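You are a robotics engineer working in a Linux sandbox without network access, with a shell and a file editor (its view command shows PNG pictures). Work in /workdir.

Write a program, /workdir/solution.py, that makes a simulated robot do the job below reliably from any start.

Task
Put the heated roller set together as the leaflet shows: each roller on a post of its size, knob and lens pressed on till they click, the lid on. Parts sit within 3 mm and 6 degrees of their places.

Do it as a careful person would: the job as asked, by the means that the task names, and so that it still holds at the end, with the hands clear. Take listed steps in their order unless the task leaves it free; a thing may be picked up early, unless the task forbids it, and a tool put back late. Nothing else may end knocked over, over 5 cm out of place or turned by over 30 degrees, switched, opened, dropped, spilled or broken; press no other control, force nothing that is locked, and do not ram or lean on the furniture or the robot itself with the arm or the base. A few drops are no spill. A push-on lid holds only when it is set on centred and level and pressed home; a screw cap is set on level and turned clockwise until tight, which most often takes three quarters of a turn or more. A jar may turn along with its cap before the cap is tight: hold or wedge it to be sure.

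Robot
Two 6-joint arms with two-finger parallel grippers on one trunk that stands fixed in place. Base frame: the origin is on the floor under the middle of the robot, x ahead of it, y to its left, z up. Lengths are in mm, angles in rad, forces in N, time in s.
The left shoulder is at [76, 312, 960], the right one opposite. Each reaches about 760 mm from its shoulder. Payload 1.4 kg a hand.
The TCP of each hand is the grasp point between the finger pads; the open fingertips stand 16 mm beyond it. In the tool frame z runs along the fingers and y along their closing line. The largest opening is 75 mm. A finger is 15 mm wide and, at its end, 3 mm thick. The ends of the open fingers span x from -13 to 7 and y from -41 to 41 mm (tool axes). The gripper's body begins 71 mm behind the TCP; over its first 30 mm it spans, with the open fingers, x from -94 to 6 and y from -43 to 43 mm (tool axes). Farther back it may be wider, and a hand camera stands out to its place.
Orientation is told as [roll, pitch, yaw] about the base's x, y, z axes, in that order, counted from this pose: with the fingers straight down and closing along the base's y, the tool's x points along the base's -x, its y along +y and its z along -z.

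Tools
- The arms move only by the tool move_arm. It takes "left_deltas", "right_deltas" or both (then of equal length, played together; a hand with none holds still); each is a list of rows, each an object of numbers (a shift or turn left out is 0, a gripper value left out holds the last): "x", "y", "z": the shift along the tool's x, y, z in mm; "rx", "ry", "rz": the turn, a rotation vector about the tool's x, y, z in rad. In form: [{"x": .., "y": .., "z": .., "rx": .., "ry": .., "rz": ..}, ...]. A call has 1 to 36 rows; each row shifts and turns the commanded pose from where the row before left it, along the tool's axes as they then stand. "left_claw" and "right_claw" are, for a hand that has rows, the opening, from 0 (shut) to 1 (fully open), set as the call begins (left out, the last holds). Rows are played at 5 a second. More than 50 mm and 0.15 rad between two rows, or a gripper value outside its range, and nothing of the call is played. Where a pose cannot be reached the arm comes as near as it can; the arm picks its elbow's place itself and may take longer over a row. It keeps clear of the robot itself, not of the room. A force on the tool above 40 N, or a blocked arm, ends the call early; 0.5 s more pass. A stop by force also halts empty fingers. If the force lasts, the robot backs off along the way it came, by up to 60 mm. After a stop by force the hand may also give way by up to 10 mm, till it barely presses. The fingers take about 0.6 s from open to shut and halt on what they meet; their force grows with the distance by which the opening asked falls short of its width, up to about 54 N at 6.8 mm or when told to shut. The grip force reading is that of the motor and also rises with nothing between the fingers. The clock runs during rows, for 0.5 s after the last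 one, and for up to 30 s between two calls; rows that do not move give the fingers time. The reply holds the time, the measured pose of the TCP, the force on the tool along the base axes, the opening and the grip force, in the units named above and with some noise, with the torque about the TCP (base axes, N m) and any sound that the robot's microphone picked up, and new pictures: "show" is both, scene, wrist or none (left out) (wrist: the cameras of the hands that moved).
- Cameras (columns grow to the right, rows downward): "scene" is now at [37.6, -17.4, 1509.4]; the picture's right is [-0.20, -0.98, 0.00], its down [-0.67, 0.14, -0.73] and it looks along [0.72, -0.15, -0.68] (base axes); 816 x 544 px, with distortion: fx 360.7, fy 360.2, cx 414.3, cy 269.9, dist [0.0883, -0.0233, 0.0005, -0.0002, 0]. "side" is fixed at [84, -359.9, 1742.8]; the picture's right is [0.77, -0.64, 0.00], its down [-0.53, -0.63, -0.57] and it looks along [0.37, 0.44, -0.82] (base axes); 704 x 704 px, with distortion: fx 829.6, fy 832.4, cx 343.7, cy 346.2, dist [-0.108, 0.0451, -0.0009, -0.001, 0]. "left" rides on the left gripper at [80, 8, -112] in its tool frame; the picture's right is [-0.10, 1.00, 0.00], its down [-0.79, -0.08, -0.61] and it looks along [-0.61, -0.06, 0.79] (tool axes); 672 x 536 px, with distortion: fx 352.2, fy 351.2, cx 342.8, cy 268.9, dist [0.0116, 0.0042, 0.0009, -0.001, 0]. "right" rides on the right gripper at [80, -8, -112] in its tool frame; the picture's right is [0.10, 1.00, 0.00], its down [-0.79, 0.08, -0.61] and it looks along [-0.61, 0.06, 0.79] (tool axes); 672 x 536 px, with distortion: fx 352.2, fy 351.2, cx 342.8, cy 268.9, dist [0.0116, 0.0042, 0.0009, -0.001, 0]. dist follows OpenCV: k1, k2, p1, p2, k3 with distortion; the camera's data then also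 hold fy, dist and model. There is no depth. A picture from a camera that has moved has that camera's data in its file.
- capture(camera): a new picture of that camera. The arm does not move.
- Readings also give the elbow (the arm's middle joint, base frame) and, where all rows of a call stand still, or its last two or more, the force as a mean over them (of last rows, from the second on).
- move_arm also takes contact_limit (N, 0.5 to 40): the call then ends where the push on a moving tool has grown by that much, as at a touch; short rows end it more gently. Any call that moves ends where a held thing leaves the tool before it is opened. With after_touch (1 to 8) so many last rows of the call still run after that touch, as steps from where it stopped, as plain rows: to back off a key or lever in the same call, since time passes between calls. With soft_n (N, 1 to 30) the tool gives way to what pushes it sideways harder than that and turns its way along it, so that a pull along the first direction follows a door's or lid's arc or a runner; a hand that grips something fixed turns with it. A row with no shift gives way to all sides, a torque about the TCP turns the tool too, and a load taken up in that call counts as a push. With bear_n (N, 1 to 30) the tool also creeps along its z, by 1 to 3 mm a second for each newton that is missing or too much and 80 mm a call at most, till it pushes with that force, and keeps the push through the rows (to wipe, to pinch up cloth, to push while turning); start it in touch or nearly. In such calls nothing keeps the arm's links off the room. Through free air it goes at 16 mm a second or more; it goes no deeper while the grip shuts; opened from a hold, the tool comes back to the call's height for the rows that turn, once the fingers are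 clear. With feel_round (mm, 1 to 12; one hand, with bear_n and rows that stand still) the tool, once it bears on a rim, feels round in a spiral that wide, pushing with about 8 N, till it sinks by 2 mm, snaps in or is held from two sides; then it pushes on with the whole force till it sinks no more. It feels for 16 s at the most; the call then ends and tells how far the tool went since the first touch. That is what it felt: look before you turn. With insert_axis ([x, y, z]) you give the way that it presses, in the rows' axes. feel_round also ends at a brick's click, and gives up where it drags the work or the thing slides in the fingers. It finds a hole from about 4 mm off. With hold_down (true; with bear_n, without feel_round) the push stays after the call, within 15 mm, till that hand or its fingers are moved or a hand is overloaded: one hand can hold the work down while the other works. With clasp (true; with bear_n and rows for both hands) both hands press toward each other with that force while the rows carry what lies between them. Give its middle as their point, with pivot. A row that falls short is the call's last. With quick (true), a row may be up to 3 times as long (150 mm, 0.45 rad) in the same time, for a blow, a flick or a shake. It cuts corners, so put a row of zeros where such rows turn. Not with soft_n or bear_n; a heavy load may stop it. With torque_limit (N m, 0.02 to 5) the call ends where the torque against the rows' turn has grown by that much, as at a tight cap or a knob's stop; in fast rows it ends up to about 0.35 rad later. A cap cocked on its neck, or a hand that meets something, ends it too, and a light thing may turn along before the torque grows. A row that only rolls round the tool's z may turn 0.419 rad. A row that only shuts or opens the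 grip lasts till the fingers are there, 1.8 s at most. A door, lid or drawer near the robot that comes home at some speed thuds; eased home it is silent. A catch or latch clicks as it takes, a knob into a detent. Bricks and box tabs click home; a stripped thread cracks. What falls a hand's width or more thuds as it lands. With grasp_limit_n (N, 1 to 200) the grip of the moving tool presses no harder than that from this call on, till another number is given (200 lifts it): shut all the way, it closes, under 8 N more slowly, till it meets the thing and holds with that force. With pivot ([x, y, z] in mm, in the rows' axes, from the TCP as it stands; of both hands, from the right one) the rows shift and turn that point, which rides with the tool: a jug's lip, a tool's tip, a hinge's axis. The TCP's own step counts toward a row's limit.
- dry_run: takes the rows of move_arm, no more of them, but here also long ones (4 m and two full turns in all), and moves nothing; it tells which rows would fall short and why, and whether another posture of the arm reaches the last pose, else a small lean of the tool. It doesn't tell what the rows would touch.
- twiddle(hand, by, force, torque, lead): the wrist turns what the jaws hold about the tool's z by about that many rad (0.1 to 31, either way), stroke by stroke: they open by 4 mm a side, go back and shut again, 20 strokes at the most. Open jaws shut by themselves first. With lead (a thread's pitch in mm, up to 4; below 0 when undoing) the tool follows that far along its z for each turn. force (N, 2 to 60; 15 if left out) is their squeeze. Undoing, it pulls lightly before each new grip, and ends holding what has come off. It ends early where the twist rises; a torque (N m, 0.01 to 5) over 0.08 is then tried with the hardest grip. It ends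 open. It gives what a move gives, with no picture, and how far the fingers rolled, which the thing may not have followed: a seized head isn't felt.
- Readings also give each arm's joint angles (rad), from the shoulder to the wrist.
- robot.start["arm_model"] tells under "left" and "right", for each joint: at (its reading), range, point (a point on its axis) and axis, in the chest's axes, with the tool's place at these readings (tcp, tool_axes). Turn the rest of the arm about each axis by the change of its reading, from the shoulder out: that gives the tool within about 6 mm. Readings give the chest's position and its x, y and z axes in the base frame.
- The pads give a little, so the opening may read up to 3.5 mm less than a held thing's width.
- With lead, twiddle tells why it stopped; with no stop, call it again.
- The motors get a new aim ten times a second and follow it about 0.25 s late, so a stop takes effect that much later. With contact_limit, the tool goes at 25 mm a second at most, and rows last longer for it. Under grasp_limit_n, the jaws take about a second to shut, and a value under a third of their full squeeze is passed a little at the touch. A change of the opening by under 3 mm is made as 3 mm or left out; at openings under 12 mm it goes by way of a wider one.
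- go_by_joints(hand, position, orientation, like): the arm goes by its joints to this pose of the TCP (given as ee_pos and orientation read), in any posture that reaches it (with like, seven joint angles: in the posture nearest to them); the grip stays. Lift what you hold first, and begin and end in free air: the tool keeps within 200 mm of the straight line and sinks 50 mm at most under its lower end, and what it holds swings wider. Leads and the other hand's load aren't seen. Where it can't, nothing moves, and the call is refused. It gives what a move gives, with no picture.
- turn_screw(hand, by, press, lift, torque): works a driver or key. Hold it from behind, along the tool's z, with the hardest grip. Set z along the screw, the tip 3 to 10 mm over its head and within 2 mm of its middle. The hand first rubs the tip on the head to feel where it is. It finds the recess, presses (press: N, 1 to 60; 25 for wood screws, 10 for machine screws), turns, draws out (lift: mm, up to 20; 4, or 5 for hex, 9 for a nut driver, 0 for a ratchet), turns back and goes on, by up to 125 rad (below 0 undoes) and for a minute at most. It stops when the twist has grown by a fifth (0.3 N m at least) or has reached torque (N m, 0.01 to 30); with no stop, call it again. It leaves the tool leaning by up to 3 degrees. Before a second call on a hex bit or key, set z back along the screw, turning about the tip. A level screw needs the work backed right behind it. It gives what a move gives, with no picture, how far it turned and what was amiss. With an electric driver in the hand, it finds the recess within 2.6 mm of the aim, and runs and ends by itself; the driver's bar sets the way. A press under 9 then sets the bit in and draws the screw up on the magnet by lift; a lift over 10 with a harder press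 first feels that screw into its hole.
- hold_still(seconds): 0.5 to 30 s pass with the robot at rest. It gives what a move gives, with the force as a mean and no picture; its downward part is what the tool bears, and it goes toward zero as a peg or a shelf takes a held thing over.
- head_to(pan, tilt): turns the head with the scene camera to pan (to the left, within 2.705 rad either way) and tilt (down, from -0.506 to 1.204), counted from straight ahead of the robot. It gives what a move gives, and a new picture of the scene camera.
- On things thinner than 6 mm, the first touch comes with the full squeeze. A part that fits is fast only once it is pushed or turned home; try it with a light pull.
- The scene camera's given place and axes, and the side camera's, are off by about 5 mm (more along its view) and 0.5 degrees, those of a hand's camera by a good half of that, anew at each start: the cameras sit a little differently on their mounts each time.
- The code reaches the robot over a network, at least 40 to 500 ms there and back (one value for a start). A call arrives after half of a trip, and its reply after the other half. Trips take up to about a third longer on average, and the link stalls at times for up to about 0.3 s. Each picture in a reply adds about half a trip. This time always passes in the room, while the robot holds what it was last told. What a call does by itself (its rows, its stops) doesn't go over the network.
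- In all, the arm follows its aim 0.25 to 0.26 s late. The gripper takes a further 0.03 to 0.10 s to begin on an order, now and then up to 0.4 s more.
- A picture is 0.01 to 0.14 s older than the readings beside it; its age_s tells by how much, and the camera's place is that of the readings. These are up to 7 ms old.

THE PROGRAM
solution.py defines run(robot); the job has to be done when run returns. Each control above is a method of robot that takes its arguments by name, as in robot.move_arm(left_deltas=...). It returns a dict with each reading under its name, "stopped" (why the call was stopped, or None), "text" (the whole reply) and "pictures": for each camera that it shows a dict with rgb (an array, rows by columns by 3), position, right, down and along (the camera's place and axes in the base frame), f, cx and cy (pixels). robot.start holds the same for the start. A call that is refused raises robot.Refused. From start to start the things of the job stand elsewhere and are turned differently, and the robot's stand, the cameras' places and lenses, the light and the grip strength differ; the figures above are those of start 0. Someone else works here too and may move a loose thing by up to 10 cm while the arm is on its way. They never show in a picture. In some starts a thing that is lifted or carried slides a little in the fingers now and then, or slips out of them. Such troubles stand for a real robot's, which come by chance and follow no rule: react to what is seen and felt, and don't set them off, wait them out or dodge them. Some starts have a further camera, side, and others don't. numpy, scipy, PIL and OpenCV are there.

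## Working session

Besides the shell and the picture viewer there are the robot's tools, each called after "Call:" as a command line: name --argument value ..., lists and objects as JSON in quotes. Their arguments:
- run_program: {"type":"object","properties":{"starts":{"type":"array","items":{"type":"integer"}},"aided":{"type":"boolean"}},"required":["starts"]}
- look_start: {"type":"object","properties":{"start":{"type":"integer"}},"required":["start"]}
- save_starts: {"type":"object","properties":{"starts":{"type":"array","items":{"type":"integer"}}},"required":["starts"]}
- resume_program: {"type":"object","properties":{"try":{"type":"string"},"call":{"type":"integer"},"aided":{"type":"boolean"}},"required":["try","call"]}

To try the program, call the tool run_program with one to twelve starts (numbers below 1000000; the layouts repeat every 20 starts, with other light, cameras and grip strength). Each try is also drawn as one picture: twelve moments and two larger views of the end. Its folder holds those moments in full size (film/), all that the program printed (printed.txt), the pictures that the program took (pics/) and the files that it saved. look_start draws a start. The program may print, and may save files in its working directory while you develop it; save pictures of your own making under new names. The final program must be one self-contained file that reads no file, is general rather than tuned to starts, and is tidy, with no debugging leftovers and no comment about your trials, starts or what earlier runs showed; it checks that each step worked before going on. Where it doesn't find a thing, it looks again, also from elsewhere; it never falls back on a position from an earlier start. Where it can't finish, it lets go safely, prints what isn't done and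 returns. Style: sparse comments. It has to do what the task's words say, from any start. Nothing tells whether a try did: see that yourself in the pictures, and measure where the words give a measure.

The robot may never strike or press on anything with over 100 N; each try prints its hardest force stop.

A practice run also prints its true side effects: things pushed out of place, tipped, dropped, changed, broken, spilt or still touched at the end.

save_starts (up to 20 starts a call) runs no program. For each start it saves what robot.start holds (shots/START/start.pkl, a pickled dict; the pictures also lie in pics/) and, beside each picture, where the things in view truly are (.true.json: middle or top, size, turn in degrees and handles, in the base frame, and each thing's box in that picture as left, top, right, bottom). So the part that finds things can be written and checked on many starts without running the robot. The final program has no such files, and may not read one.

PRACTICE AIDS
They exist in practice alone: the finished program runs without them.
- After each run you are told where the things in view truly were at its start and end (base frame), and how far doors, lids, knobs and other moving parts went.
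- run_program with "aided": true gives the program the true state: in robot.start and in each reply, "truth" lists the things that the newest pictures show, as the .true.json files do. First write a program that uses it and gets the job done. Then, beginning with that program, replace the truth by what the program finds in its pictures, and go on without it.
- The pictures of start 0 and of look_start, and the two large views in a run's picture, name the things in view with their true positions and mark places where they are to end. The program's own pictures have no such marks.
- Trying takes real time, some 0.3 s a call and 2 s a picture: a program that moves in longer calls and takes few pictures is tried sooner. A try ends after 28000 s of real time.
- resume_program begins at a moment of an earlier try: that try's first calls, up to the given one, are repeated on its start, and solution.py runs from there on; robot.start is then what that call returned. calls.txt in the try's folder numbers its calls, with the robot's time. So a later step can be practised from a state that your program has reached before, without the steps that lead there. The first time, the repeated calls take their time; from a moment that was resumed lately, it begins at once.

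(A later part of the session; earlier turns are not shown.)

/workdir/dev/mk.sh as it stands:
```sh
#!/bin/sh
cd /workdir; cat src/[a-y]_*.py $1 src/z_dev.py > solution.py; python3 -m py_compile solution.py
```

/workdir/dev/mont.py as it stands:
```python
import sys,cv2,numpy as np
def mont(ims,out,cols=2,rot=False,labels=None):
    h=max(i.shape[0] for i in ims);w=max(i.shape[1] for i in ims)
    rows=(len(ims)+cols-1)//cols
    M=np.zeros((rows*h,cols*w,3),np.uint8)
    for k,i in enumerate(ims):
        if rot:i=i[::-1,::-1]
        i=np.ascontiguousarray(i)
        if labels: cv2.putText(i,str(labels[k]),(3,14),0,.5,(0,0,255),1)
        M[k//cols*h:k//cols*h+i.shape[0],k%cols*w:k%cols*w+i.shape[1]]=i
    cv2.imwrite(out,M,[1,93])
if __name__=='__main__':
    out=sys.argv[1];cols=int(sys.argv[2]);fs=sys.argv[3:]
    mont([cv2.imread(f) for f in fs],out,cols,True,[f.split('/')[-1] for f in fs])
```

Call:
run_program --starts '[400,401,402,403,404,405,406,407,408,409,410,411]'

```text
start 400: the program ran to its end; ended at 673 s after 302 calls; force stops 0; side effects: none; picture: runs/049_start400/film.png
truly, at the start (base frame, mm): large roller middle [503.0, 257.0, 779.0], turned 180.0 degrees; large roller middle [503.0, 187.0, 779.0], turned 180.0 degrees; medium roller middle [503.0, 119.0, 779.0], turned 180.0 degrees; medium roller middle [503.0, 55.0, 779.0], turned 180.0 degrees; small roller middle [503.0, -45.0, 779.0], turned 180.0 degrees; small roller middle [503.0, -103.0, 779.0], turned 180.0 degrees; pin cup middle [503.0, -197.0, 774.0], turned 180.0 degrees; roller lid middle [661.0, -110.0, 793.0], turned -90.0 degrees; heat knob middle [553.0, -140.0, 757.0], turned 180.0 degrees; lamp lens middle [563.0, -200.0, 758.0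], turned 180.0 degrees; hair towel middle [576.0, 576.0, 763.0], its own corners [[556.0, 567.0, 745.0], [682.0, 479.0, 748.0], [667.0, 660.0, 745.0], [465.0, 712.0, 745.0]], 33% lying open
truly, at the end (base frame, mm): large roller middle [685.0, 228.0, 815.0], turned -179.0 degrees; large roller middle [625.0, 227.0, 815.0], turned -173.0 degrees; medium roller middle [684.0, 178.0, 815.0], turned -159.0 degrees; medium roller middle [625.0, 178.0, 815.0], turned -153.0 degrees; small roller middle [685.0, 134.0, 815.0], turned -147.0 degrees; small roller middle [625.0, 134.0, 815.0], turned -144.0 degrees; pin cup middle [654.0, 90.0, 810.0], turned -106.0 degrees; roller lid middle [654.0, 159.0, 829.0], turned -90.0 degrees; heat knob middle [573.0, 100.0, 793.0], turned -160.0 degrees; lamp lens middle [574.0, 235.0, 794.0], turned -131.0 degrees; hair towel middle [576.0, 576.0, 763.0], its own corners [[556.0, 567.0, 745.0], [682.0, 479.0, 748.0], [667.0, 660.0, 745.0], [465.0, 712.0, 745.0]], 33% lying open
The roller set is put together.

start 401: the program ran to its end; ended at 690 s after 316 calls; force stops 0; side effects: none; picture: runs/049_start401/film.png
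truly, at the start (base frame, mm): large roller middle [503.0, 257.0, 779.0], turned 180.0 degrees; large roller middle [503.0, 187.0, 779.0], turned 180.0 degrees; medium roller middle [503.0, 119.0, 779.0], turned 180.0 degrees; medium roller middle [503.0, 55.0, 779.0], turned 180.0 degrees; small roller middle [503.0, -45.0, 779.0], turned 180.0 degrees; small roller middle [503.0, -103.0, 779.0], turned 180.0 degrees; pin cup middle [503.0, -197.0, 774.0], turned 180.0 degrees; roller lid middle [661.0, -110.0, 793.0], turned -90.0 degrees; heat knob middle [553.0, -140.0, 757.0], turned 180.0 degrees; lamp lens middle [563.0, -200.0, 758.0], turned 180.0 degrees; hair towel middle [576.0, 576.0, 763.0], its own corners [[556.0, 567.0, 745.0], [682.0, 479.0, 748.0], [667.0, 660.0, 745.0], [465.0, 712.0, 745.0]], 33% lying open
truly, at the end (base frame, mm): large roller middle [684.0, 227.0, 815.0], turned 180.0 degrees; large roller middle [625.0, 228.0, 815.0], turned -174.0 degrees; medium roller middle [685.0, 178.0, 815.0], turned -158.0 degrees; medium roller middle [625.0, 178.0, 815.0], turned -152.0 degrees; small roller middle [685.0, 134.0, 815.0], turned -147.0 degrees; small roller middle [625.0, 133.0, 815.0], turned -144.0 degrees; pin cup middle [655.0, 90.0, 810.0], turned -108.0 degrees; roller lid middle [655.0, 159.0, 829.0], turned -90.0 degrees; heat knob middle [573.0, 100.0, 793.0], turned -164.0 degrees; lamp lens middle [573.0, 235.0, 794.0], turned -132.0 degrees
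The roller set is put together.

start 402: the program ran to its end; ended at 744 s after 335 calls; force stops 0; side effects: none; picture: runs/049_start402/film.png
truly, at the start (base frame, mm): large roller middle [503.0, 257.0, 779.0], turned 180.0 degrees; large roller middle [503.0, 187.0, 779.0], turned 180.0 degrees; medium roller middle [503.0, 119.0, 779.0], turned 180.0 degrees; medium roller middle [503.0, 55.0, 779.0], turned 180.0 degrees; small roller middle [503.0, -45.0, 779.0], turned 180.0 degrees; small roller middle [503.0, -103.0, 779.0], turned 180.0 degrees; pin cup middle [503.0, -197.0, 774.0], turned 180.0 degrees; roller lid middle [661.0, -110.0, 793.0], turned -90.0 degrees; heat knob middle [553.0, -140.0, 757.0], turned 180.0 degrees; lamp lens middle [563.0, -200.0, 758.0], turned 180.0 degrees; hair towel middle [576.0, 576.0, 763.0], its own corners [[556.0, 567.0, 745.0], [682.0, 479.0, 748.0], [667.0, 660.0, 745.0], [465.0, 712.0, 745.0]], 33% lying open
truly, at the end (base frame, mm): large roller middle [684.0, 228.0, 815.0], turned 179.0 degrees; large roller middle [625.0, 228.0, 815.0], turned -174.0 degrees; medium roller middle [685.0, 177.0, 815.0], turned -158.0 degrees; medium roller middle [624.0, 177.0, 815.0], turned -153.0 degrees; small roller middle [685.0, 134.0, 815.0], turned -147.0 degrees; small roller middle [625.0, 134.0, 815.0], turned -134.0 degrees; pin cup middle [654.0, 90.0, 810.0], turned -133.0 degrees; roller lid middle [654.0, 160.0, 829.0], turned -89.0 degrees; heat knob middle [573.0, 100.0, 793.0], turned -160.0 degrees; lamp lens middle [573.0, 235.0, 794.0], turned -130.0 degrees; hair towel middle [576.0, 576.0, 763.0], its own corners [[556.0, 567.0, 745.0], [682.0, 479.0, 748.0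], [667.0, 660.0, 745.0], [465.0, 712.0, 745.0]], 33% lying open
Trying again: the pin cup has slipped out.
The roller set is put together.

start 403: the program ran to its end; ended at 801 s after 348 calls; force stops 0; side effects: none; picture: runs/049_start403/film.png
truly, at the start (base frame, mm): large roller middle [503.0, 257.0, 779.0], turned 180.0 degrees; large roller middle [503.0, 187.0, 779.0], turned 180.0 degrees; medium roller middle [503.0, 119.0, 779.0], turned 180.0 degrees; medium roller middle [503.0, 55.0, 779.0], turned 180.0 degrees; small roller middle [503.0, -45.0, 779.0], turned 180.0 degrees; small roller middle [503.0, -103.0, 779.0], turned 180.0 degrees; pin cup middle [503.0, -197.0, 774.0], turned 180.0 degrees; roller lid middle [661.0, -110.0, 793.0], turned -90.0 degrees; heat knob middle [553.0, -140.0, 757.0], turned 180.0 degrees; lamp lens middle [563.0, -200.0, 758.0], turned 180.0 degrees; hair towel middle [576.0, 576.0, 763.0], its own corners [[556.0, 567.0, 745.0], [682.0, 479.0, 748.0], [667.0, 660.0, 745.0], [465.0, 712.0, 745.0]], 33% lying open
truly, at the end (base frame, mm): large roller middle [684.0, 227.0, 815.0], turned 178.0 degrees; large roller middle [625.0, 228.0, 815.0], turned -175.0 degrees; medium roller middle [685.0, 178.0, 815.0], turned -159.0 degrees; medium roller middle [625.0, 178.0, 815.0], turned -153.0 degrees; small roller middle [684.0, 134.0, 815.0], turned -146.0 degrees; small roller middle [625.0, 133.0, 815.0], turned -138.0 degrees; pin cup middle [655.0, 89.0, 810.0], turned -107.0 degrees; roller lid middle [654.0, 159.0, 829.0], turned -90.0 degrees; heat knob middle [573.0, 100.0, 793.0], turned -160.0 degrees; lamp lens middle [574.0, 235.0, 794.0], turned -131.0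 degrees; hair towel middle [576.0, 576.0, 763.0], its own corners [[556.0, 567.0, 745.0], [682.0, 479.0, 748.0], [667.0, 660.0, 745.0], [465.0, 712.0, 745.0]], 33% lying open
Trying again: the lid has slipped out.
Trying again: the left arm was held up.
The roller set is put together.

start 404: the program ran to its end; ended at 854 s after 324 calls; force stops 0; side effects: none; picture: runs/049_start404/film.png
truly, at the start (base frame, mm): large roller middle [503.0, 257.0, 779.0], turned 180.0 degrees; large roller middle [503.0, 187.0, 779.0], turned 180.0 degrees; medium roller middle [503.0, 119.0, 779.0], turned 180.0 degrees; medium roller middle [503.0, 55.0, 779.0], turned 180.0 degrees; small roller middle [503.0, -45.0, 779.0], turned 180.0 degrees; small roller middle [503.0, -103.0, 779.0], turned 180.0 degrees; pin cup middle [503.0, -197.0, 774.0], turned 180.0 degrees; roller lid middle [661.0, -110.0, 793.0], turned -90.0 degrees; heat knob middle [553.0, -140.0, 757.0], turned 180.0 degrees; lamp lens middle [563.0, -200.0, 758.0], turned 180.0 degrees; hair towel middle [576.0, 576.0, 763.0], its own corners [[556.0, 567.0, 745.0], [682.0, 479.0, 748.0], [667.0, 660.0, 745.0], [465.0, 712.0, 745.0]], 33% lying open
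truly, at the end (base frame, mm): large roller middle [684.0, 227.0, 815.0], turned 178.0 degrees; large roller middle [625.0, 228.0, 815.0], turned -173.0 degrees; medium roller middle [685.0, 178.0, 815.0], turned -159.0 degrees; medium roller middle [625.0, 178.0, 815.0], turned -153.0 degrees; small roller middle [685.0, 134.0, 815.0], turned -147.0 degrees; small roller middle [625.0, 133.0, 815.0], turned -144.0 degrees; pin cup middle [655.0, 90.0, 810.0], turned -160.0 degrees; roller lid middle [654.0, 159.0, 829.0], turned -90.0 degrees; heat knob middle [574.0, 100.0, 793.0], turned -159.0 degrees; lamp lens middle [574.0, 235.0, 794.0], turned -127.0 degrees; hair towel middle [576.0, 576.0, 763.0], its own corners [[556.0, 567.0, 745.0], [682.0, 479.0, 748.0], [667.0, 660.0, 745.0], [465.0, 712.0, 745.0]], 33% lying open
Trying again: the lid has slipped out.
The roller set is put together.

start 405: the program ran to its end; ended at 782 s after 337 calls; force stops 0; side effects: none; picture: runs/049_start405/film.png
truly, at the start (base frame, mm): large roller middle [503.0, 257.0, 779.0], turned 180.0 degrees; large roller middle [503.0, 187.0, 779.0], turned 180.0 degrees; medium roller middle [503.0, 119.0, 779.0], turned 180.0 degrees; medium roller middle [503.0, 55.0, 779.0], turned 180.0 degrees; small roller middle [503.0, -45.0, 779.0], turned 180.0 degrees; small roller middle [503.0, -103.0, 779.0], turned 180.0 degrees; pin cup middle [503.0, -197.0, 774.0], turned 180.0 degrees; roller lid middle [661.0, -110.0, 793.0], turned -90.0 degrees; heat knob middle [553.0, -140.0, 757.0], turned 180.0 degrees; lamp lens middle [563.0, -200.0, 758.0], turned 180.0 degrees; green work board middle [575.0, 25.0, 744.0], turned -90.0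 degrees; roller heater middle [638.0, 160.0, 791.0], turned -90.0 degrees
truly, at the end (base frame, mm): large roller middle [684.0, 228.0, 815.0], turned -179.0 degrees; large roller middle [625.0, 228.0, 815.0], turned -174.0 degrees; medium roller middle [685.0, 178.0, 815.0], turned -160.0 degrees; medium roller middle [624.0, 178.0, 815.0], turned -153.0 degrees; small roller middle [684.0, 134.0, 815.0], turned -147.0 degrees; small roller middle [625.0, 134.0, 815.0], turned -144.0 degrees; pin cup middle [654.0, 90.0, 810.0], turned -106.0 degrees; roller lid middle [655.0, 159.0, 829.0], turned -90.0 degrees; heat knob middle [573.0, 100.0, 793.0], turned -160.0 degrees; lamp lens middle [573.0, 235.0, 794.0], turned -122.0 degrees
Trying again: the lid has slipped out.
The roller set is put together.

start 406: the program ran to its end; ended at 707 s after 315 calls; force stops 0; side effects: none; picture: runs/049_start406/film.png
truly, at the start (base frame, mm): large roller middle [503.0, 257.0, 779.0], turned 180.0 degrees; large roller middle [503.0, 187.0, 779.0], turned 180.0 degrees; medium roller middle [503.0, 119.0, 779.0], turned 180.0 degrees; medium roller middle [503.0, 55.0, 779.0], turned 180.0 degrees; small roller middle [503.0, -45.0, 779.0], turned 180.0 degrees; small roller middle [503.0, -103.0, 779.0], turned 180.0 degrees; pin cup middle [503.0, -197.0, 774.0], turned 180.0 degrees; roller lid middle [661.0, -110.0, 793.0], turned -90.0 degrees; heat knob middle [553.0, -140.0, 757.0], turned 180.0 degrees; lamp lens middle [563.0, -200.0, 758.0], turned 180.0 degrees; green work board middle [575.0, 25.0, 744.0], turned -90.0 degrees; roller heater middle [638.0, 160.0, 791.0], turned -90.0 degrees
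truly, at the end (base frame, mm): large roller middle [684.0, 228.0, 815.0], turned -178.0 degrees; large roller middle [624.0, 227.0, 815.0], turned -175.0 degrees; medium roller middle [685.0, 178.0, 815.0], turned -159.0 degrees; medium roller middle [625.0, 178.0, 815.0], turned -153.0 degrees; small roller middle [685.0, 134.0, 815.0], turned -146.0 degrees; small roller middle [625.0, 134.0, 815.0], turned -144.0 degrees; pin cup middle [654.0, 90.0, 810.0], turned -160.0 degrees; roller lid middle [654.0, 159.0, 829.0], turned -90.0 degrees; heat knob middle [574.0, 100.0, 793.0], turned -160.0 degrees; lamp lens middle [574.0, 235.0, 794.0], turned -129.0 degrees; hair towel middle [576.0, 576.0, 763.0], its own corners [[556.0, 567.0, 745.0], [682.0, 479.0, 748.0], [667.0, 660.0, 745.0], [465.0, 712.0, 745.0]], 33% lying open
The roller set is put together.

start 407: the program ran to its end; ended at 754 s after 310 calls; force stops 0; side effects: none; picture: runs/049_start407/film.png
truly, at the start (base frame, mm): large roller middle [503.0, 257.0, 779.0], turned 180.0 degrees; large roller middle [503.0, 187.0, 779.0], turned 180.0 degrees; medium roller middle [503.0, 119.0, 779.0], turned 180.0 degrees; medium roller middle [503.0, 55.0, 779.0], turned 180.0 degrees; small roller middle [503.0, -45.0, 779.0], turned 180.0 degrees; small roller middle [503.0, -103.0, 779.0], turned 180.0 degrees; pin cup middle [503.0, -197.0, 774.0], turned 180.0 degrees; roller lid middle [661.0, -110.0, 793.0], turned -90.0 degrees; heat knob middle [553.0, -140.0, 757.0], turned 180.0 degrees; lamp lens middle [563.0, -200.0, 758.0], turned 180.0 degrees; green work board middle [575.0, 25.0, 744.0], turned -90.0 degrees; roller heater middle [638.0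, 160.0, 791.0], turned -90.0 degrees
truly, at the end (base frame, mm): large roller middle [684.0, 228.0, 815.0], turned 179.0 degrees; large roller middle [625.0, 228.0, 815.0], turned -173.0 degrees; medium roller middle [685.0, 178.0, 815.0], turned -158.0 degrees; medium roller middle [625.0, 178.0, 815.0], turned -153.0 degrees; small roller middle [685.0, 133.0, 815.0], turned -147.0 degrees; small roller middle [625.0, 134.0, 815.0], turned -144.0 degrees; pin cup middle [655.0, 90.0, 810.0], turned -106.0 degrees; roller lid middle [655.0, 160.0, 829.0], turned -90.0 degrees; heat knob middle [573.0, 100.0, 793.0], turned -159.0 degrees; lamp lens middle [573.0, 235.0, 794.0], turned -131.0 degrees; hair towel middle [576.0, 576.0, 763.0], its own corners [[556.0, 567.0, 745.0], [682.0, 479.0, 748.0], [667.0, 660.0, 745.0], [465.0, 712.0, 745.0]], 33% lying open
The roller set is put together.

start 408: the program ran to its end; ended at 692 s after 316 calls; force stops 0; side effects: none; picture: runs/049_start408/film.png
truly, at the start (base frame, mm): large roller middle [503.0, 257.0, 779.0], turned 180.0 degrees; large roller middle [503.0, 187.0, 779.0], turned 180.0 degrees; medium roller middle [503.0, 119.0, 779.0], turned 180.0 degrees; medium roller middle [503.0, 55.0, 779.0], turned 180.0 degrees; small roller middle [503.0, -45.0, 779.0], turned 180.0 degrees; small roller middle [503.0, -103.0, 779.0], turned 180.0 degrees; pin cup middle [503.0, -197.0, 774.0], turned 180.0 degrees; roller lid middle [661.0, -110.0, 793.0], turned -90.0 degrees; heat knob middle [553.0, -140.0, 757.0], turned 180.0 degrees; lamp lens middle [563.0, -200.0, 758.0], turned 180.0 degrees; green work board middle [575.0, 25.0, 744.0], turned -90.0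 degrees; roller heater middle [638.0, 160.0, 791.0], turned -90.0 degrees
truly, at the end (base frame, mm): large roller middle [684.0, 228.0, 815.0], turned 177.0 degrees; large roller middle [624.0, 228.0, 815.0], turned -174.0 degrees; medium roller middle [685.0, 178.0, 815.0], turned -159.0 degrees; medium roller middle [625.0, 178.0, 815.0], turned -153.0 degrees; small roller middle [684.0, 134.0, 815.0], turned -147.0 degrees; small roller middle [624.0, 134.0, 815.0], turned -144.0 degrees; pin cup middle [655.0, 90.0, 810.0], turned -159.0 degrees; roller lid middle [654.0, 160.0, 829.0], turned -90.0 degrees; heat knob middle [573.0, 100.0, 793.0], turned -160.0 degrees; lamp lens middle [573.0, 235.0, 794.0], turned -132.0 degrees; hair towel middle [576.0, 576.0, 763.0], its own corners [[556.0, 567.0, 745.0], [682.0, 479.0, 748.0], [667.0, 660.0, 745.0], [465.0, 712.0, 745.0]], 33% lying open
The roller set is put together.

start 409: the program ran to its end; ended at 700 s after 309 calls; force stops 0; side effects: none; picture: runs/049_start409/film.png
truly, at the start (base frame, mm): large roller middle [503.0, 257.0, 779.0], turned 180.0 degrees; large roller middle [503.0, 187.0, 779.0], turned 180.0 degrees; medium roller middle [503.0, 119.0, 779.0], turned 180.0 degrees; medium roller middle [503.0, 55.0, 779.0], turned 180.0 degrees; small roller middle [503.0, -45.0, 779.0], turned 180.0 degrees; small roller middle [503.0, -103.0, 779.0], turned 180.0 degrees; pin cup middle [503.0, -197.0, 774.0], turned 180.0 degrees; roller lid middle [661.0, -110.0, 793.0], turned -90.0 degrees; heat knob middle [553.0, -140.0, 757.0], turned 180.0 degrees; lamp lens middle [563.0, -200.0, 758.0], turned 180.0 degrees; green work board middle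 [575.0, 25.0, 744.0], turned -90.0 degrees; roller heater middle [638.0, 160.0, 791.0], turned -90.0 degrees
truly, at the end (base frame, mm): large roller middle [684.0, 228.0, 815.0], turned -179.0 degrees; large roller middle [624.0, 228.0, 815.0], turned -173.0 degrees; medium roller middle [685.0, 178.0, 815.0], turned -159.0 degrees; medium roller middle [625.0, 178.0, 815.0], turned -153.0 degrees; small roller middle [685.0, 134.0, 815.0], turned -146.0 degrees; small roller middle [625.0, 134.0, 815.0], turned -143.0 degrees; pin cup middle [654.0, 90.0, 810.0], turned -104.0 degrees; roller lid middle [655.0, 159.0, 829.0], turned -90.0 degrees; heat knob middle [573.0, 100.0, 793.0], turned -159.0 degrees; lamp lens middle [573.0, 235.0, 794.0], turned -131.0 degrees
The roller set is put together.

start 410: the program ran to its end; ended at 810 s after 354 calls; force stops 0; side effects: none; picture: runs/049_start410/film.png
truly, at the start (base frame, mm): large roller middle [503.0, 257.0, 779.0], turned 180.0 degrees; large roller middle [503.0, 187.0, 779.0], turned 180.0 degrees; medium roller middle [503.0, 119.0, 779.0], turned 180.0 degrees; medium roller middle [503.0, 55.0, 779.0], turned 180.0 degrees; small roller middle [503.0, -45.0, 779.0], turned 180.0 degrees; small roller middle [503.0, -103.0, 779.0], turned 180.0 degrees; pin cup middle [503.0, -197.0, 774.0], turned 180.0 degrees; roller lid middle [661.0, -110.0, 793.0], turned -90.0 degrees; heat knob middle [553.0, -140.0, 757.0], turned 180.0 degrees; lamp lens middle [563.0, -200.0, 758.0], turned 180.0 degrees; roller heater middle [638.0, 160.0, 791.0], turned -90.0 degrees; green work board middle [575.0, 25.0, 744.0], turned -90.0 degrees
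truly, at the end (base frame, mm): large roller middle [684.0, 228.0, 815.0], turned -179.0 degrees; large roller middle [625.0, 228.0, 815.0], turned -173.0 degrees; medium roller middle [685.0, 177.0, 815.0], turned -159.0 degrees; medium roller middle [625.0, 178.0, 815.0], turned -153.0 degrees; small roller middle [685.0, 133.0, 815.0], turned -146.0 degrees; small roller middle [625.0, 133.0, 815.0], turned -145.0 degrees; pin cup middle [655.0, 90.0, 810.0], turned -106.0 degrees; roller lid middle [655.0, 159.0, 829.0], turned -90.0 degrees; heat knob middle [574.0, 100.0, 793.0], turned -160.0 degrees; lamp lens middle [574.0, 235.0, 794.0], turned -131.0 degrees
Trying again: the lid is not where it was.
Trying again: the fingers do not get round the lid.
The roller set is put together.

start 411: the program ran to its end; ended at 705 s after 310 calls; force stops 0; side effects: none; picture: runs/049_start411/film.png
truly, at the start (base frame, mm): large roller middle [503.0, 257.0, 779.0], turned 180.0 degrees; large roller middle [503.0, 187.0, 779.0], turned 180.0 degrees; medium roller middle [503.0, 119.0, 779.0], turned 180.0 degrees; medium roller middle [503.0, 55.0, 779.0], turned 180.0 degrees; small roller middle [503.0, -45.0, 779.0], turned 180.0 degrees; small roller middle [503.0, -103.0, 779.0], turned 180.0 degrees; pin cup middle [503.0, -197.0, 774.0], turned 180.0 degrees; roller lid middle [661.0, -110.0, 793.0], turned -90.0 degrees; heat knob middle [553.0, -140.0, 757.0], turned 180.0 degrees; lamp lens middle [563.0, -200.0, 758.0], turned 180.0 degrees; green work board middle [575.0, 25.0, 744.0], turned -90.0 degrees; roller heater middle [638.0, 160.0, 791.0], turned -90.0 degrees
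truly, at the end (base frame, mm): large roller middle [685.0, 227.0, 815.0], turned 179.0 degrees; large roller middle [625.0, 228.0, 815.0], turned -177.0 degrees; medium roller middle [685.0, 178.0, 815.0], turned -158.0 degrees; medium roller middle [625.0, 177.0, 815.0], turned -153.0 degrees; small roller middle [685.0, 134.0, 815.0], turned -147.0 degrees; small roller middle [624.0, 133.0, 815.0], turned -145.0 degrees; pin cup middle [655.0, 90.0, 810.0], turned -106.0 degrees; roller lid middle [654.0, 159.0, 829.0], turned -90.0 degrees; heat knob middle [573.0, 100.0, 793.0], turned -160.0 degrees; lamp lens middle [574.0, 235.0, 794.0], turned -131.0 degrees
Trying again: the large roller is not where it was.
Trying again: the lid has slipped out.
The roller set is put together.
```

```bash
cd /workdir; ls runs/049_start403 runs/049_start403/film; ls runs/049_start403/pics | tail -40 | tr '\n' ' '; tail -5 runs/049_start403/calls.txt; cat runs/049_start403/printed.txt
```

```text
runs/049_start403:
calls.txt
film
film.png
pics
printed.txt
solution.py

runs/049_start403/film:
00_0s.png
01_35s.png
02_69s.png
03_98s.png
04_140s.png
05_175s.png
06_255s.png
07_320s.png
08_461s.png
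09_577s.png
10_749s.png
11_801s.png
330_left.json 330_left.png 333_left.json 333_left.png 340_left.json 340_left.png 342_left.json 342_left.png 345_right.json 345_right.png 348_left.json 348_left.png 350_left.json 350_left.png 353_left.json 353_left.png 356_left.json 356_left.png 359_right.json 359_right.png 363_right.json 363_right.png 367_right.json 367_right.png 371_right.json 371_right.png 375_right.json 375_right.png 379_right.json 379_right.png 381_right.json 381_right.png 386_right.json 386_right.png 389_right.json 389_right.png 391_right.json 391_right.png 395_right.json 395_right.png 344 786.3 s move_arm
345 788.4 s move_arm
346 789.3 s move_arm
347 795.3 s move_arm
348 800.6 s move_arm
Trying again: the lid has slipped out.
Trying again: the left arm was held up.
The roller set is put together.
```

View /workdir/runs/049_start403/film.png

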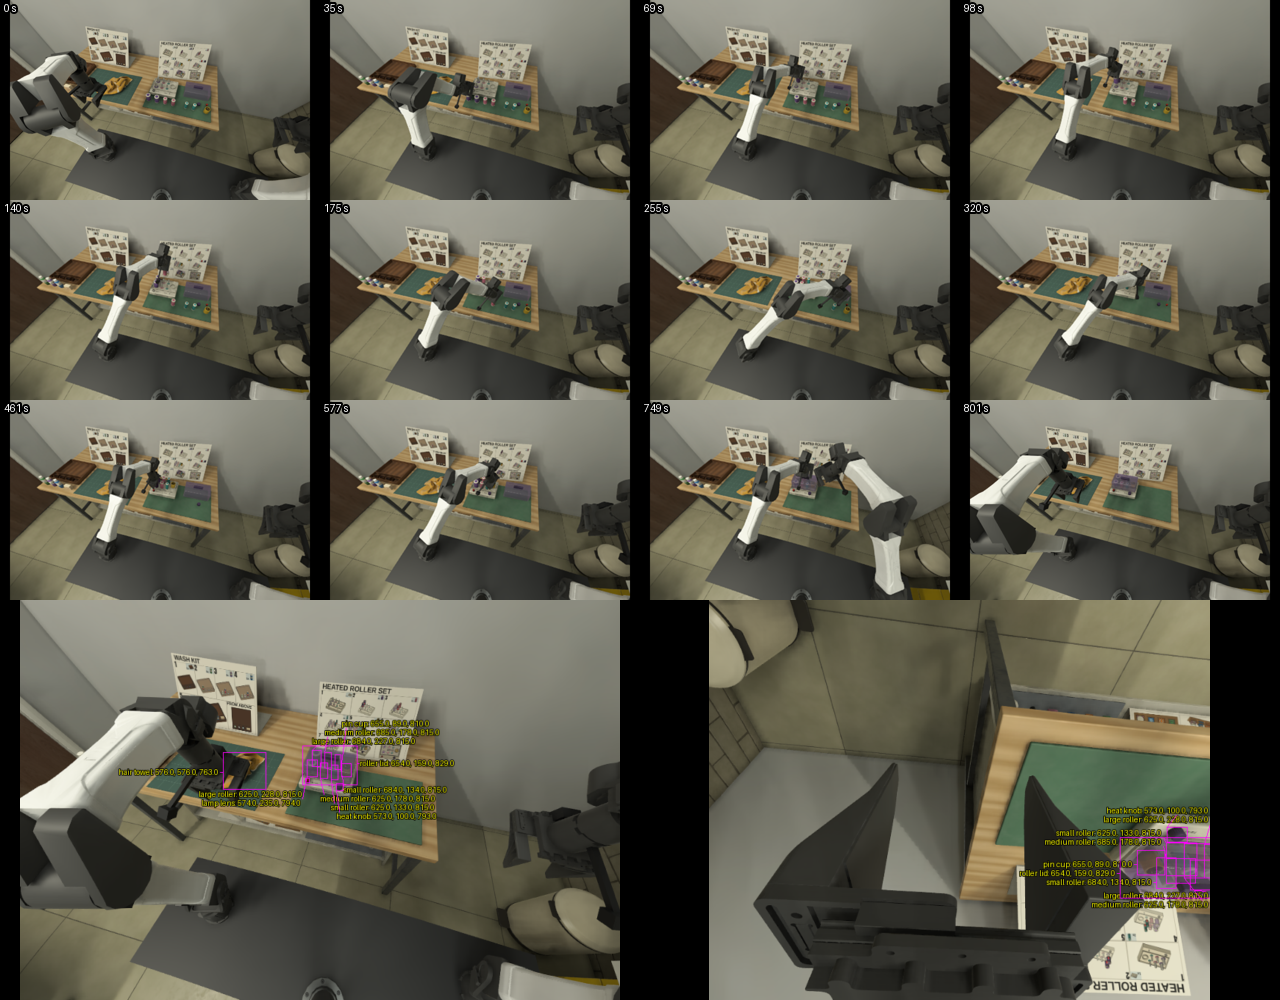

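```bash
cd /workdir && for s in 403 404 405 411 410; do echo $s; ls runs/049_start$s/pics/*.png | tail -26 | xargs -n1 basename | tr '\n' ' '; echo; done; python3 dev/mont.py v/a.jpg 5 $(ls runs/049_start403/pics/*.png | tail -25 | head -20)
```

```text
403
313_right.png 316_right.png 319_left.png 321_left.png 324_left.png 327_left.png 330_left.png 333_left.png 340_left.png 342_left.png 345_right.png 348_left.png 350_left.png 353_left.png 356_left.png 359_right.png 363_right.png 367_right.png 371_right.png 375_right.png 379_right.png 381_right.png 386_right.png 389_right.png 391_right.png 395_right.png 
404
281_left.png 285_left.png 287_left.png 294_left.png 298_right.png 300_right.png 302_right.png 306_right.png 308_right.png 315_right.png 318_left.png 320_left.png 323_left.png 328_right.png 331_left.png 333_left.png 335_left.png 338_left.png 342_right.png 345_right.png 350_right.png 354_right.png 358_right.png 362_right.png 367_right.png 371_right.png 
405
285_right.png 292_right.png 300_right.png 304_left.png 309_left.png 316_left.png 320_right.png 322_right.png 326_right.png 328_right.png 334_right.png 338_left.png 340_left.png 343_left.png 347_right.png 351_left.png 353_left.png 355_left.png 358_left.png 361_right.png 365_right.png 367_right.png 371_right.png 374_right.png 378_right.png 382_right.png 
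411
265_right.png 267_right.png 270_right.png 272_right.png 276_right.png 279_right.png 286_right.png 290_left.png 292_left.png 295_left.png 302_left.png 306_right.png 308_right.png 310_right.png 313_right.png 316_right.png 320_left.png 322_left.png 324_left.png 327_left.png 330_right.png 336_right.png 342_right.png 348_right.png 352_right.png 356_right.png 
410
311_right.png 315_left.png 317_left.png 321_right.png 323_right.png 325_right.png 333_left.png 337_right.png 339_right.png 341_right.png 343_right.png 346_right.png 349_right.png 355_right.png 358_left.png 360_left.png 362_left.png 365_left.png 369_right.png 372_right.png 377_right.png 383_right.png 387_right.png 391_right.png 397_right.png 401_right.png 
```

View /workdir/v/a.jpg

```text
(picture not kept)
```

```bash
cd /workdir && python3 dev/mont.py v/a.jpg 7 $(ls runs/049_start403/pics/*.png | tail -31 | head -7) $(ls runs/049_start404/pics/*.png | tail -22 | head -7) $(ls runs/049_start405/pics/*.png | tail -20 | head -7) $(ls runs/049_start411/pics/*.png | tail -15 | head -7); python3 -c "
import cv2;i=cv2.imread('v/a.jpg');cv2.imwrite('v/a.jpg',cv2.resize(i,None,fx=.42,fy=.42,interpolation=cv2.INTER_AREA))"
```

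```text
(no output)
```

View /workdir/v/a.jpg

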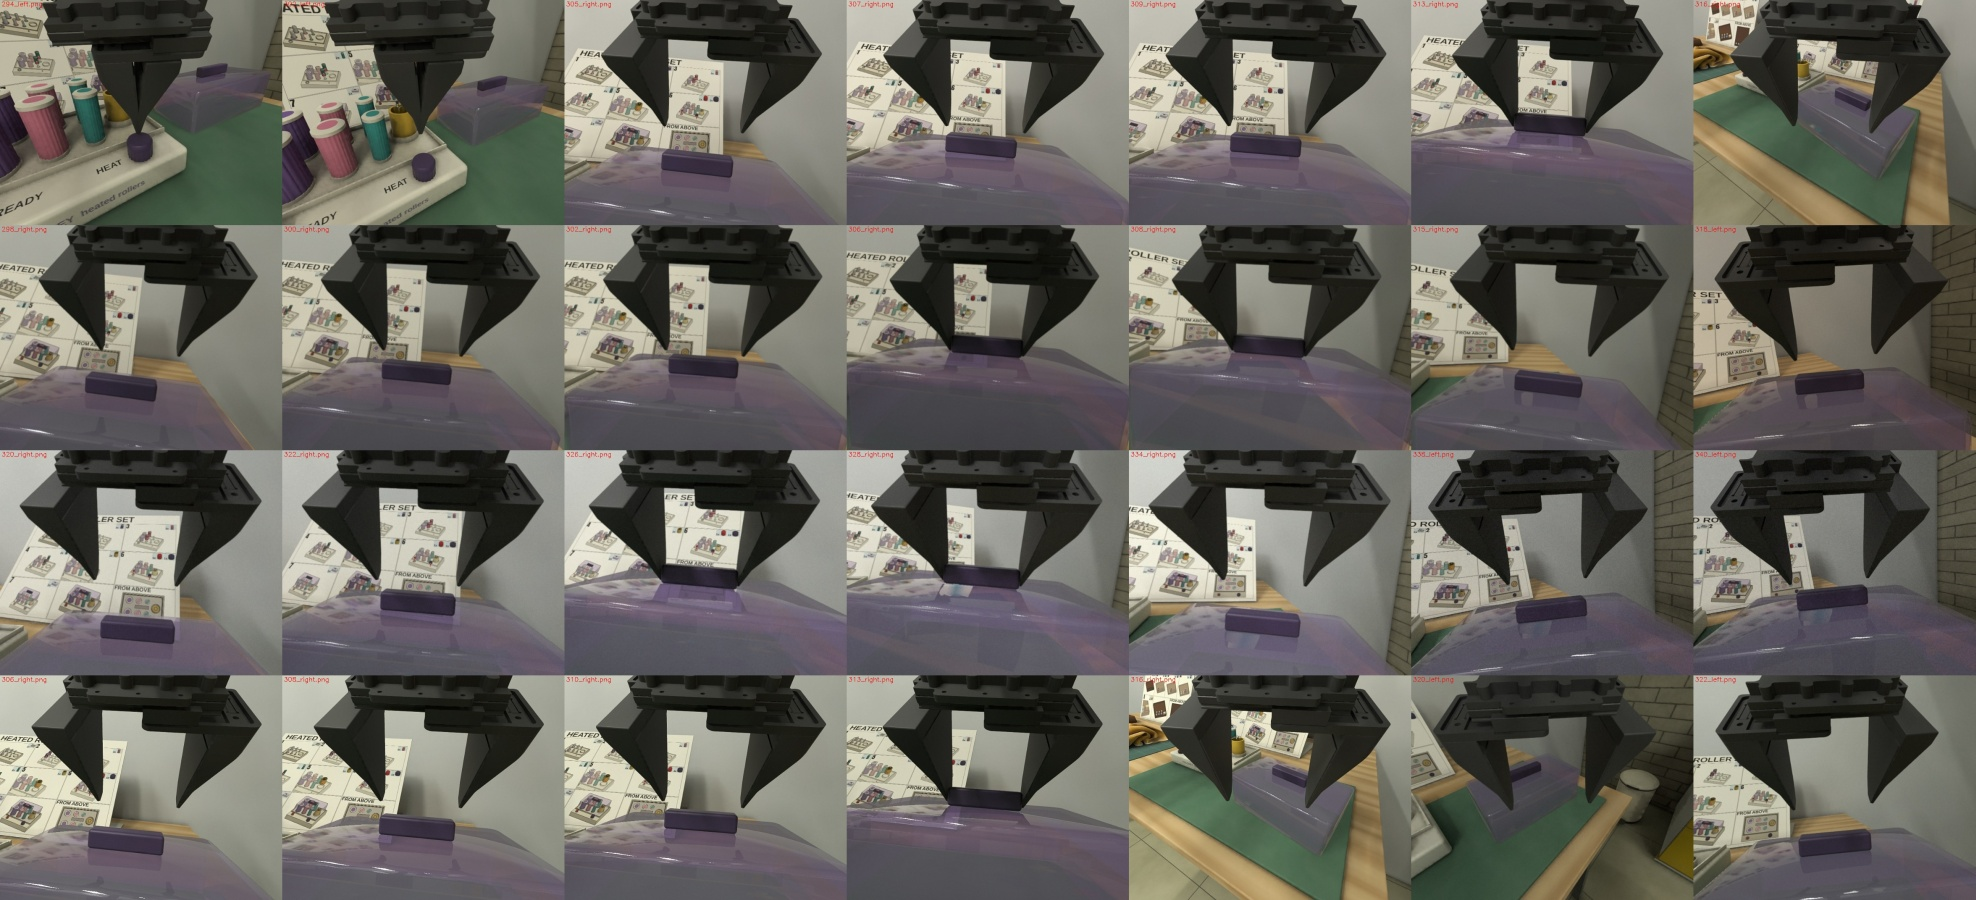

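```bash
cd /workdir && dev/mk.sh
```

```text
(no output)
```

Call:
run_program --starts '[403,404,405,411]' --aided true

```text
start 403: the program ran to its end; ended at 708 s after 298 calls; force stops 0; side effects: none; picture: runs/050_start403/film.png
truly, at the start (base frame, mm): large roller middle [503.0, 257.0, 779.0], turned 180.0 degrees; large roller middle [503.0, 187.0, 779.0], turned 180.0 degrees; medium roller middle [503.0, 119.0, 779.0], turned 180.0 degrees; medium roller middle [503.0, 55.0, 779.0], turned 180.0 degrees; small roller middle [503.0, -45.0, 779.0], turned 180.0 degrees; small roller middle [503.0, -103.0, 779.0], turned 180.0 degrees; pin cup middle [503.0, -197.0, 774.0], turned 180.0 degrees; roller lid middle [661.0, -110.0, 793.0], turned -90.0 degrees; heat knob middle [553.0, -140.0, 757.0], turned 180.0 degrees; lamp lens middle [563.0, -200.0, 758.0], turned 180.0 degrees; hair towel middle [576.0, 576.0, 763.0], its own corners [[556.0, 567.0, 745.0], [682.0, 479.0, 748.0], [667.0, 660.0, 745.0], [465.0, 712.0, 745.0]], 33% lying open
truly, at the end (base frame, mm): large roller middle [684.0, 228.0, 815.0], turned -179.0 degrees; large roller middle [624.0, 228.0, 815.0], turned -174.0 degrees; medium roller middle [685.0, 178.0, 815.0], turned -159.0 degrees; medium roller middle [625.0, 178.0, 815.0], turned -153.0 degrees; small roller middle [685.0, 134.0, 815.0], turned -147.0 degrees; small roller middle [625.0, 134.0, 815.0], turned -144.0 degrees; pin cup middle [655.0, 89.0, 810.0], turned -110.0 degrees; roller lid middle [654.0, 160.0, 829.0], turned -90.0 degrees; heat knob middle [573.0, 100.0, 793.0], turned -161.0 degrees; lamp lens middle [573.0, 235.0, 794.0], turned -132.0 degrees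; hair towel middle [576.0, 576.0, 763.0], its own corners [[556.0, 567.0, 745.0], [682.0, 479.0, 748.0], [667.0, 660.0, 745.0], [465.0, 712.0, 745.0]], 33% lying open
The roller set is put together.
calls 298 clock 708.1 real 858 cpu 164

start 404: the program ran to its end; ended at 832 s after 309 calls; force stops 0; side effects: none; picture: runs/050_start404/film.png
truly, at the start (base frame, mm): large roller middle [503.0, 257.0, 779.0], turned 180.0 degrees; large roller middle [503.0, 187.0, 779.0], turned 180.0 degrees; medium roller middle [503.0, 119.0, 779.0], turned 180.0 degrees; medium roller middle [503.0, 55.0, 779.0], turned 180.0 degrees; small roller middle [503.0, -45.0, 779.0], turned 180.0 degrees; small roller middle [503.0, -103.0, 779.0], turned 180.0 degrees; pin cup middle [503.0, -197.0, 774.0], turned 180.0 degrees; roller lid middle [661.0, -110.0, 793.0], turned -90.0 degrees; heat knob middle [553.0, -140.0, 757.0], turned 180.0 degrees; lamp lens middle [563.0, -200.0, 758.0], turned 180.0 degrees; hair towel middle [576.0, 576.0, 763.0], its own corners [[556.0, 567.0, 745.0], [682.0, 479.0, 748.0], [667.0, 660.0, 745.0], [465.0, 712.0, 745.0]], 33% lying open
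truly, at the end (base frame, mm): large roller middle [684.0, 228.0, 815.0], turned 179.0 degrees; large roller middle [625.0, 228.0, 815.0], turned -174.0 degrees; medium roller middle [685.0, 178.0, 815.0], turned -159.0 degrees; medium roller middle [624.0, 178.0, 815.0], turned -153.0 degrees; small roller middle [685.0, 134.0, 815.0], turned -147.0 degrees; small roller middle [624.0, 133.0, 815.0], turned -133.0 degrees; pin cup middle [655.0, 91.0, 810.0], turned -159.0 degrees; roller lid middle [654.0, 159.0, 829.0], turned -90.0 degrees; heat knob middle [573.0, 100.0, 793.0], turned -160.0 degrees; lamp lens middle [574.0, 235.0, 794.0], turned -129.0 degrees; hair towel middle [576.0, 576.0, 763.0], its own corners [[556.0, 567.0, 745.0], [682.0, 479.0, 748.0], [667.0, 660.0, 745.0], [465.0, 712.0, 745.0]], 33% lying open
Trying again: the lid has slipped out.
The roller set is put together.
calls 309 clock 831.4 real 941 cpu 171

start 405: the program ran to its end; ended at 734 s after 315 calls; force stops 0; side effects: none; picture: runs/050_start405/film.png
truly, at the start (base frame, mm): large roller middle [503.0, 257.0, 779.0], turned 180.0 degrees; large roller middle [503.0, 187.0, 779.0], turned 180.0 degrees; medium roller middle [503.0, 119.0, 779.0], turned 180.0 degrees; medium roller middle [503.0, 55.0, 779.0], turned 180.0 degrees; small roller middle [503.0, -45.0, 779.0], turned 180.0 degrees; small roller middle [503.0, -103.0, 779.0], turned 180.0 degrees; pin cup middle [503.0, -197.0, 774.0], turned 180.0 degrees; roller lid middle [661.0, -110.0, 793.0], turned -90.0 degrees; heat knob middle [553.0, -140.0, 757.0], turned 180.0 degrees; lamp lens middle [563.0, -200.0, 758.0], turned 180.0 degrees; green work board middle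 [575.0, 25.0, 744.0], turned -90.0 degrees; roller heater middle [638.0, 160.0, 791.0], turned -90.0 degrees
truly, at the end (base frame, mm): large roller middle [685.0, 227.0, 815.0], turned 179.0 degrees; large roller middle [625.0, 227.0, 815.0], turned -174.0 degrees; medium roller middle [685.0, 178.0, 815.0], turned -159.0 degrees; medium roller middle [625.0, 177.0, 815.0], turned -152.0 degrees; small roller middle [685.0, 134.0, 815.0], turned -146.0 degrees; small roller middle [624.0, 134.0, 815.0], turned -144.0 degrees; pin cup middle [654.0, 90.0, 810.0], turned -106.0 degrees; roller lid middle [655.0, 159.0, 829.0], turned -90.0 degrees; heat knob middle [573.0, 100.0, 793.0], turned -159.0 degrees; lamp lens middle [574.0, 235.0, 794.0], turned -130.0 degrees
The roller set is put together.
calls 315 clock 733.6 real 874 cpu 160

start 411: the program ran to its end; ended at 715 s after 320 calls; force stops 0; side effects: none; picture: runs/050_start411/film.png
truly, at the start (base frame, mm): large roller middle [503.0, 257.0, 779.0], turned 180.0 degrees; large roller middle [503.0, 187.0, 779.0], turned 180.0 degrees; medium roller middle [503.0, 119.0, 779.0], turned 180.0 degrees; medium roller middle [503.0, 55.0, 779.0], turned 180.0 degrees; small roller middle [503.0, -45.0, 779.0], turned 180.0 degrees; small roller middle [503.0, -103.0, 779.0], turned 180.0 degrees; pin cup middle [503.0, -197.0, 774.0], turned 180.0 degrees; roller lid middle [661.0, -110.0, 793.0], turned -90.0 degrees; heat knob middle [553.0, -140.0, 757.0], turned 180.0 degrees; lamp lens middle [563.0, -200.0, 758.0], turned 180.0 degrees; green work board middle [575.0, 25.0, 744.0], turned -90.0 degrees; roller heater middle [638.0, 160.0, 791.0], turned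 -90.0 degrees
truly, at the end (base frame, mm): large roller middle [684.0, 227.0, 815.0], turned 178.0 degrees; large roller middle [624.0, 228.0, 815.0], turned -174.0 degrees; medium roller middle [685.0, 178.0, 815.0], turned -159.0 degrees; medium roller middle [625.0, 177.0, 815.0], turned -151.0 degrees; small roller middle [685.0, 134.0, 815.0], turned -147.0 degrees; small roller middle [624.0, 133.0, 815.0], turned -136.0 degrees; pin cup middle [655.0, 89.0, 810.0], turned -108.0 degrees; roller lid middle [654.0, 160.0, 829.0], turned -90.0 degrees; heat knob middle [573.0, 100.0, 793.0], turned -161.0 degrees; lamp lens middle [573.0, 235.0, 794.0], turned -130.0 degrees
The roller set is put together.
calls 320 clock 715.0 real 860 cpu 163
```

```bash
cd /workdir && cp dev/final_v4.py solution.py && for s in 403 404 405 411; do echo == $s; grep -n "plan lid" -A200 runs/050_start$s/log.txt | grep -v "try lid" | grep -E "plan|STOP|Trying|opening|grasp miss|heard|down" | cut -c1-200; done
```

```text
== 403
203:plan lid right 8.4 [ 52.   -0.4 -17.9] (array([543.7, -79.5, 748. ]), -18)
208-    grasp miss [0.6 0.5 1.6]
209-    opening 69.5
212-    down [-2.1  0.3 -1.6] [ 0.5 -0. ] [-2.  -1.9  3.8]
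214:plan lid left 3.8 [ 48.  -18.2  -0.5] False
219-    grasp miss [-0.5  0.7 -0.2]
220-    opening 69.5
231-    down [-2.4 -0.8 -1.6] [0.1 0. ] [ 1.  -0.   4.8]
== 404
203:plan lid right 8.1 [ 44.   -0.9 -23.2] (array([ 505.1, -132.6,  748. ]), -23)
208-    grasp miss [-0.7  0.6  0.8]
209-    opening 69.5
212-    down [-3.3 -6.3 -1. ] [0.8 1.2] [-2.4 -1.1  3.8]
214:plan lid left 3.9 [ 48.  -23.2  -1.1] False
219-    grasp miss [-0.1 -1.   0.3]
220-    opening 69.5
222-   #269 STOPPED stopped in row 9 (left hand): the held thing left the tool; the commanded pose is now the measured one
223-Trying again: the lid has slipped out.
227:plan lid left 5.1 [ 48.  -22.6  -1.2] False
232-    grasp miss [ 0.  -0.6 -1.1]
233-    opening 69.5
244-    down [ 0.3 -0.  -2.8] [-0.1 -0.1] [ 0.8 -0.6  2. ]
== 405
203:plan lid right 8.3 [ 48.    0.6 -20.3] (array([ 513.8, -111.7,  748.2]), -20)
210-    grasp miss [-0.7 -0.1 -0.7]
211-    opening 69.4
214-    down [-3. -0. -2.] [0.5 0.1] [-0.2 -0.9  4.6]
216:plan lid left 3.8 [ 48.  -20.3   0.4] False
221-    grasp miss [-0.4 -0.2  1.4]
222-    opening 69.4
233-    down [-0.2 -0.4 -0.9] [0.3 0.2] [-0.7  0.7  4.6]
== 411
207:plan lid right 8.4 [ 52.    0.4 -20.2] (array([ 513. , -109.5,  748.1]), -20)
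214-    grasp miss [ 0.2 -0.6  0.4]
215-    opening 69.5
218-    down [ 0.6  3.7 -0.2] [-0.1 -0.2] [-1.9 -1.4  4. ]
220:plan lid left 3.8 [ 48.  -20.8   0.1] False
227-    grasp miss [ 0.1 -0.1  0.4]
228-    opening 69.5
241-    down [-0.7  0.5 -1.8] [ 0.2 -0. ] [-1.4  1.3  1.6]
```

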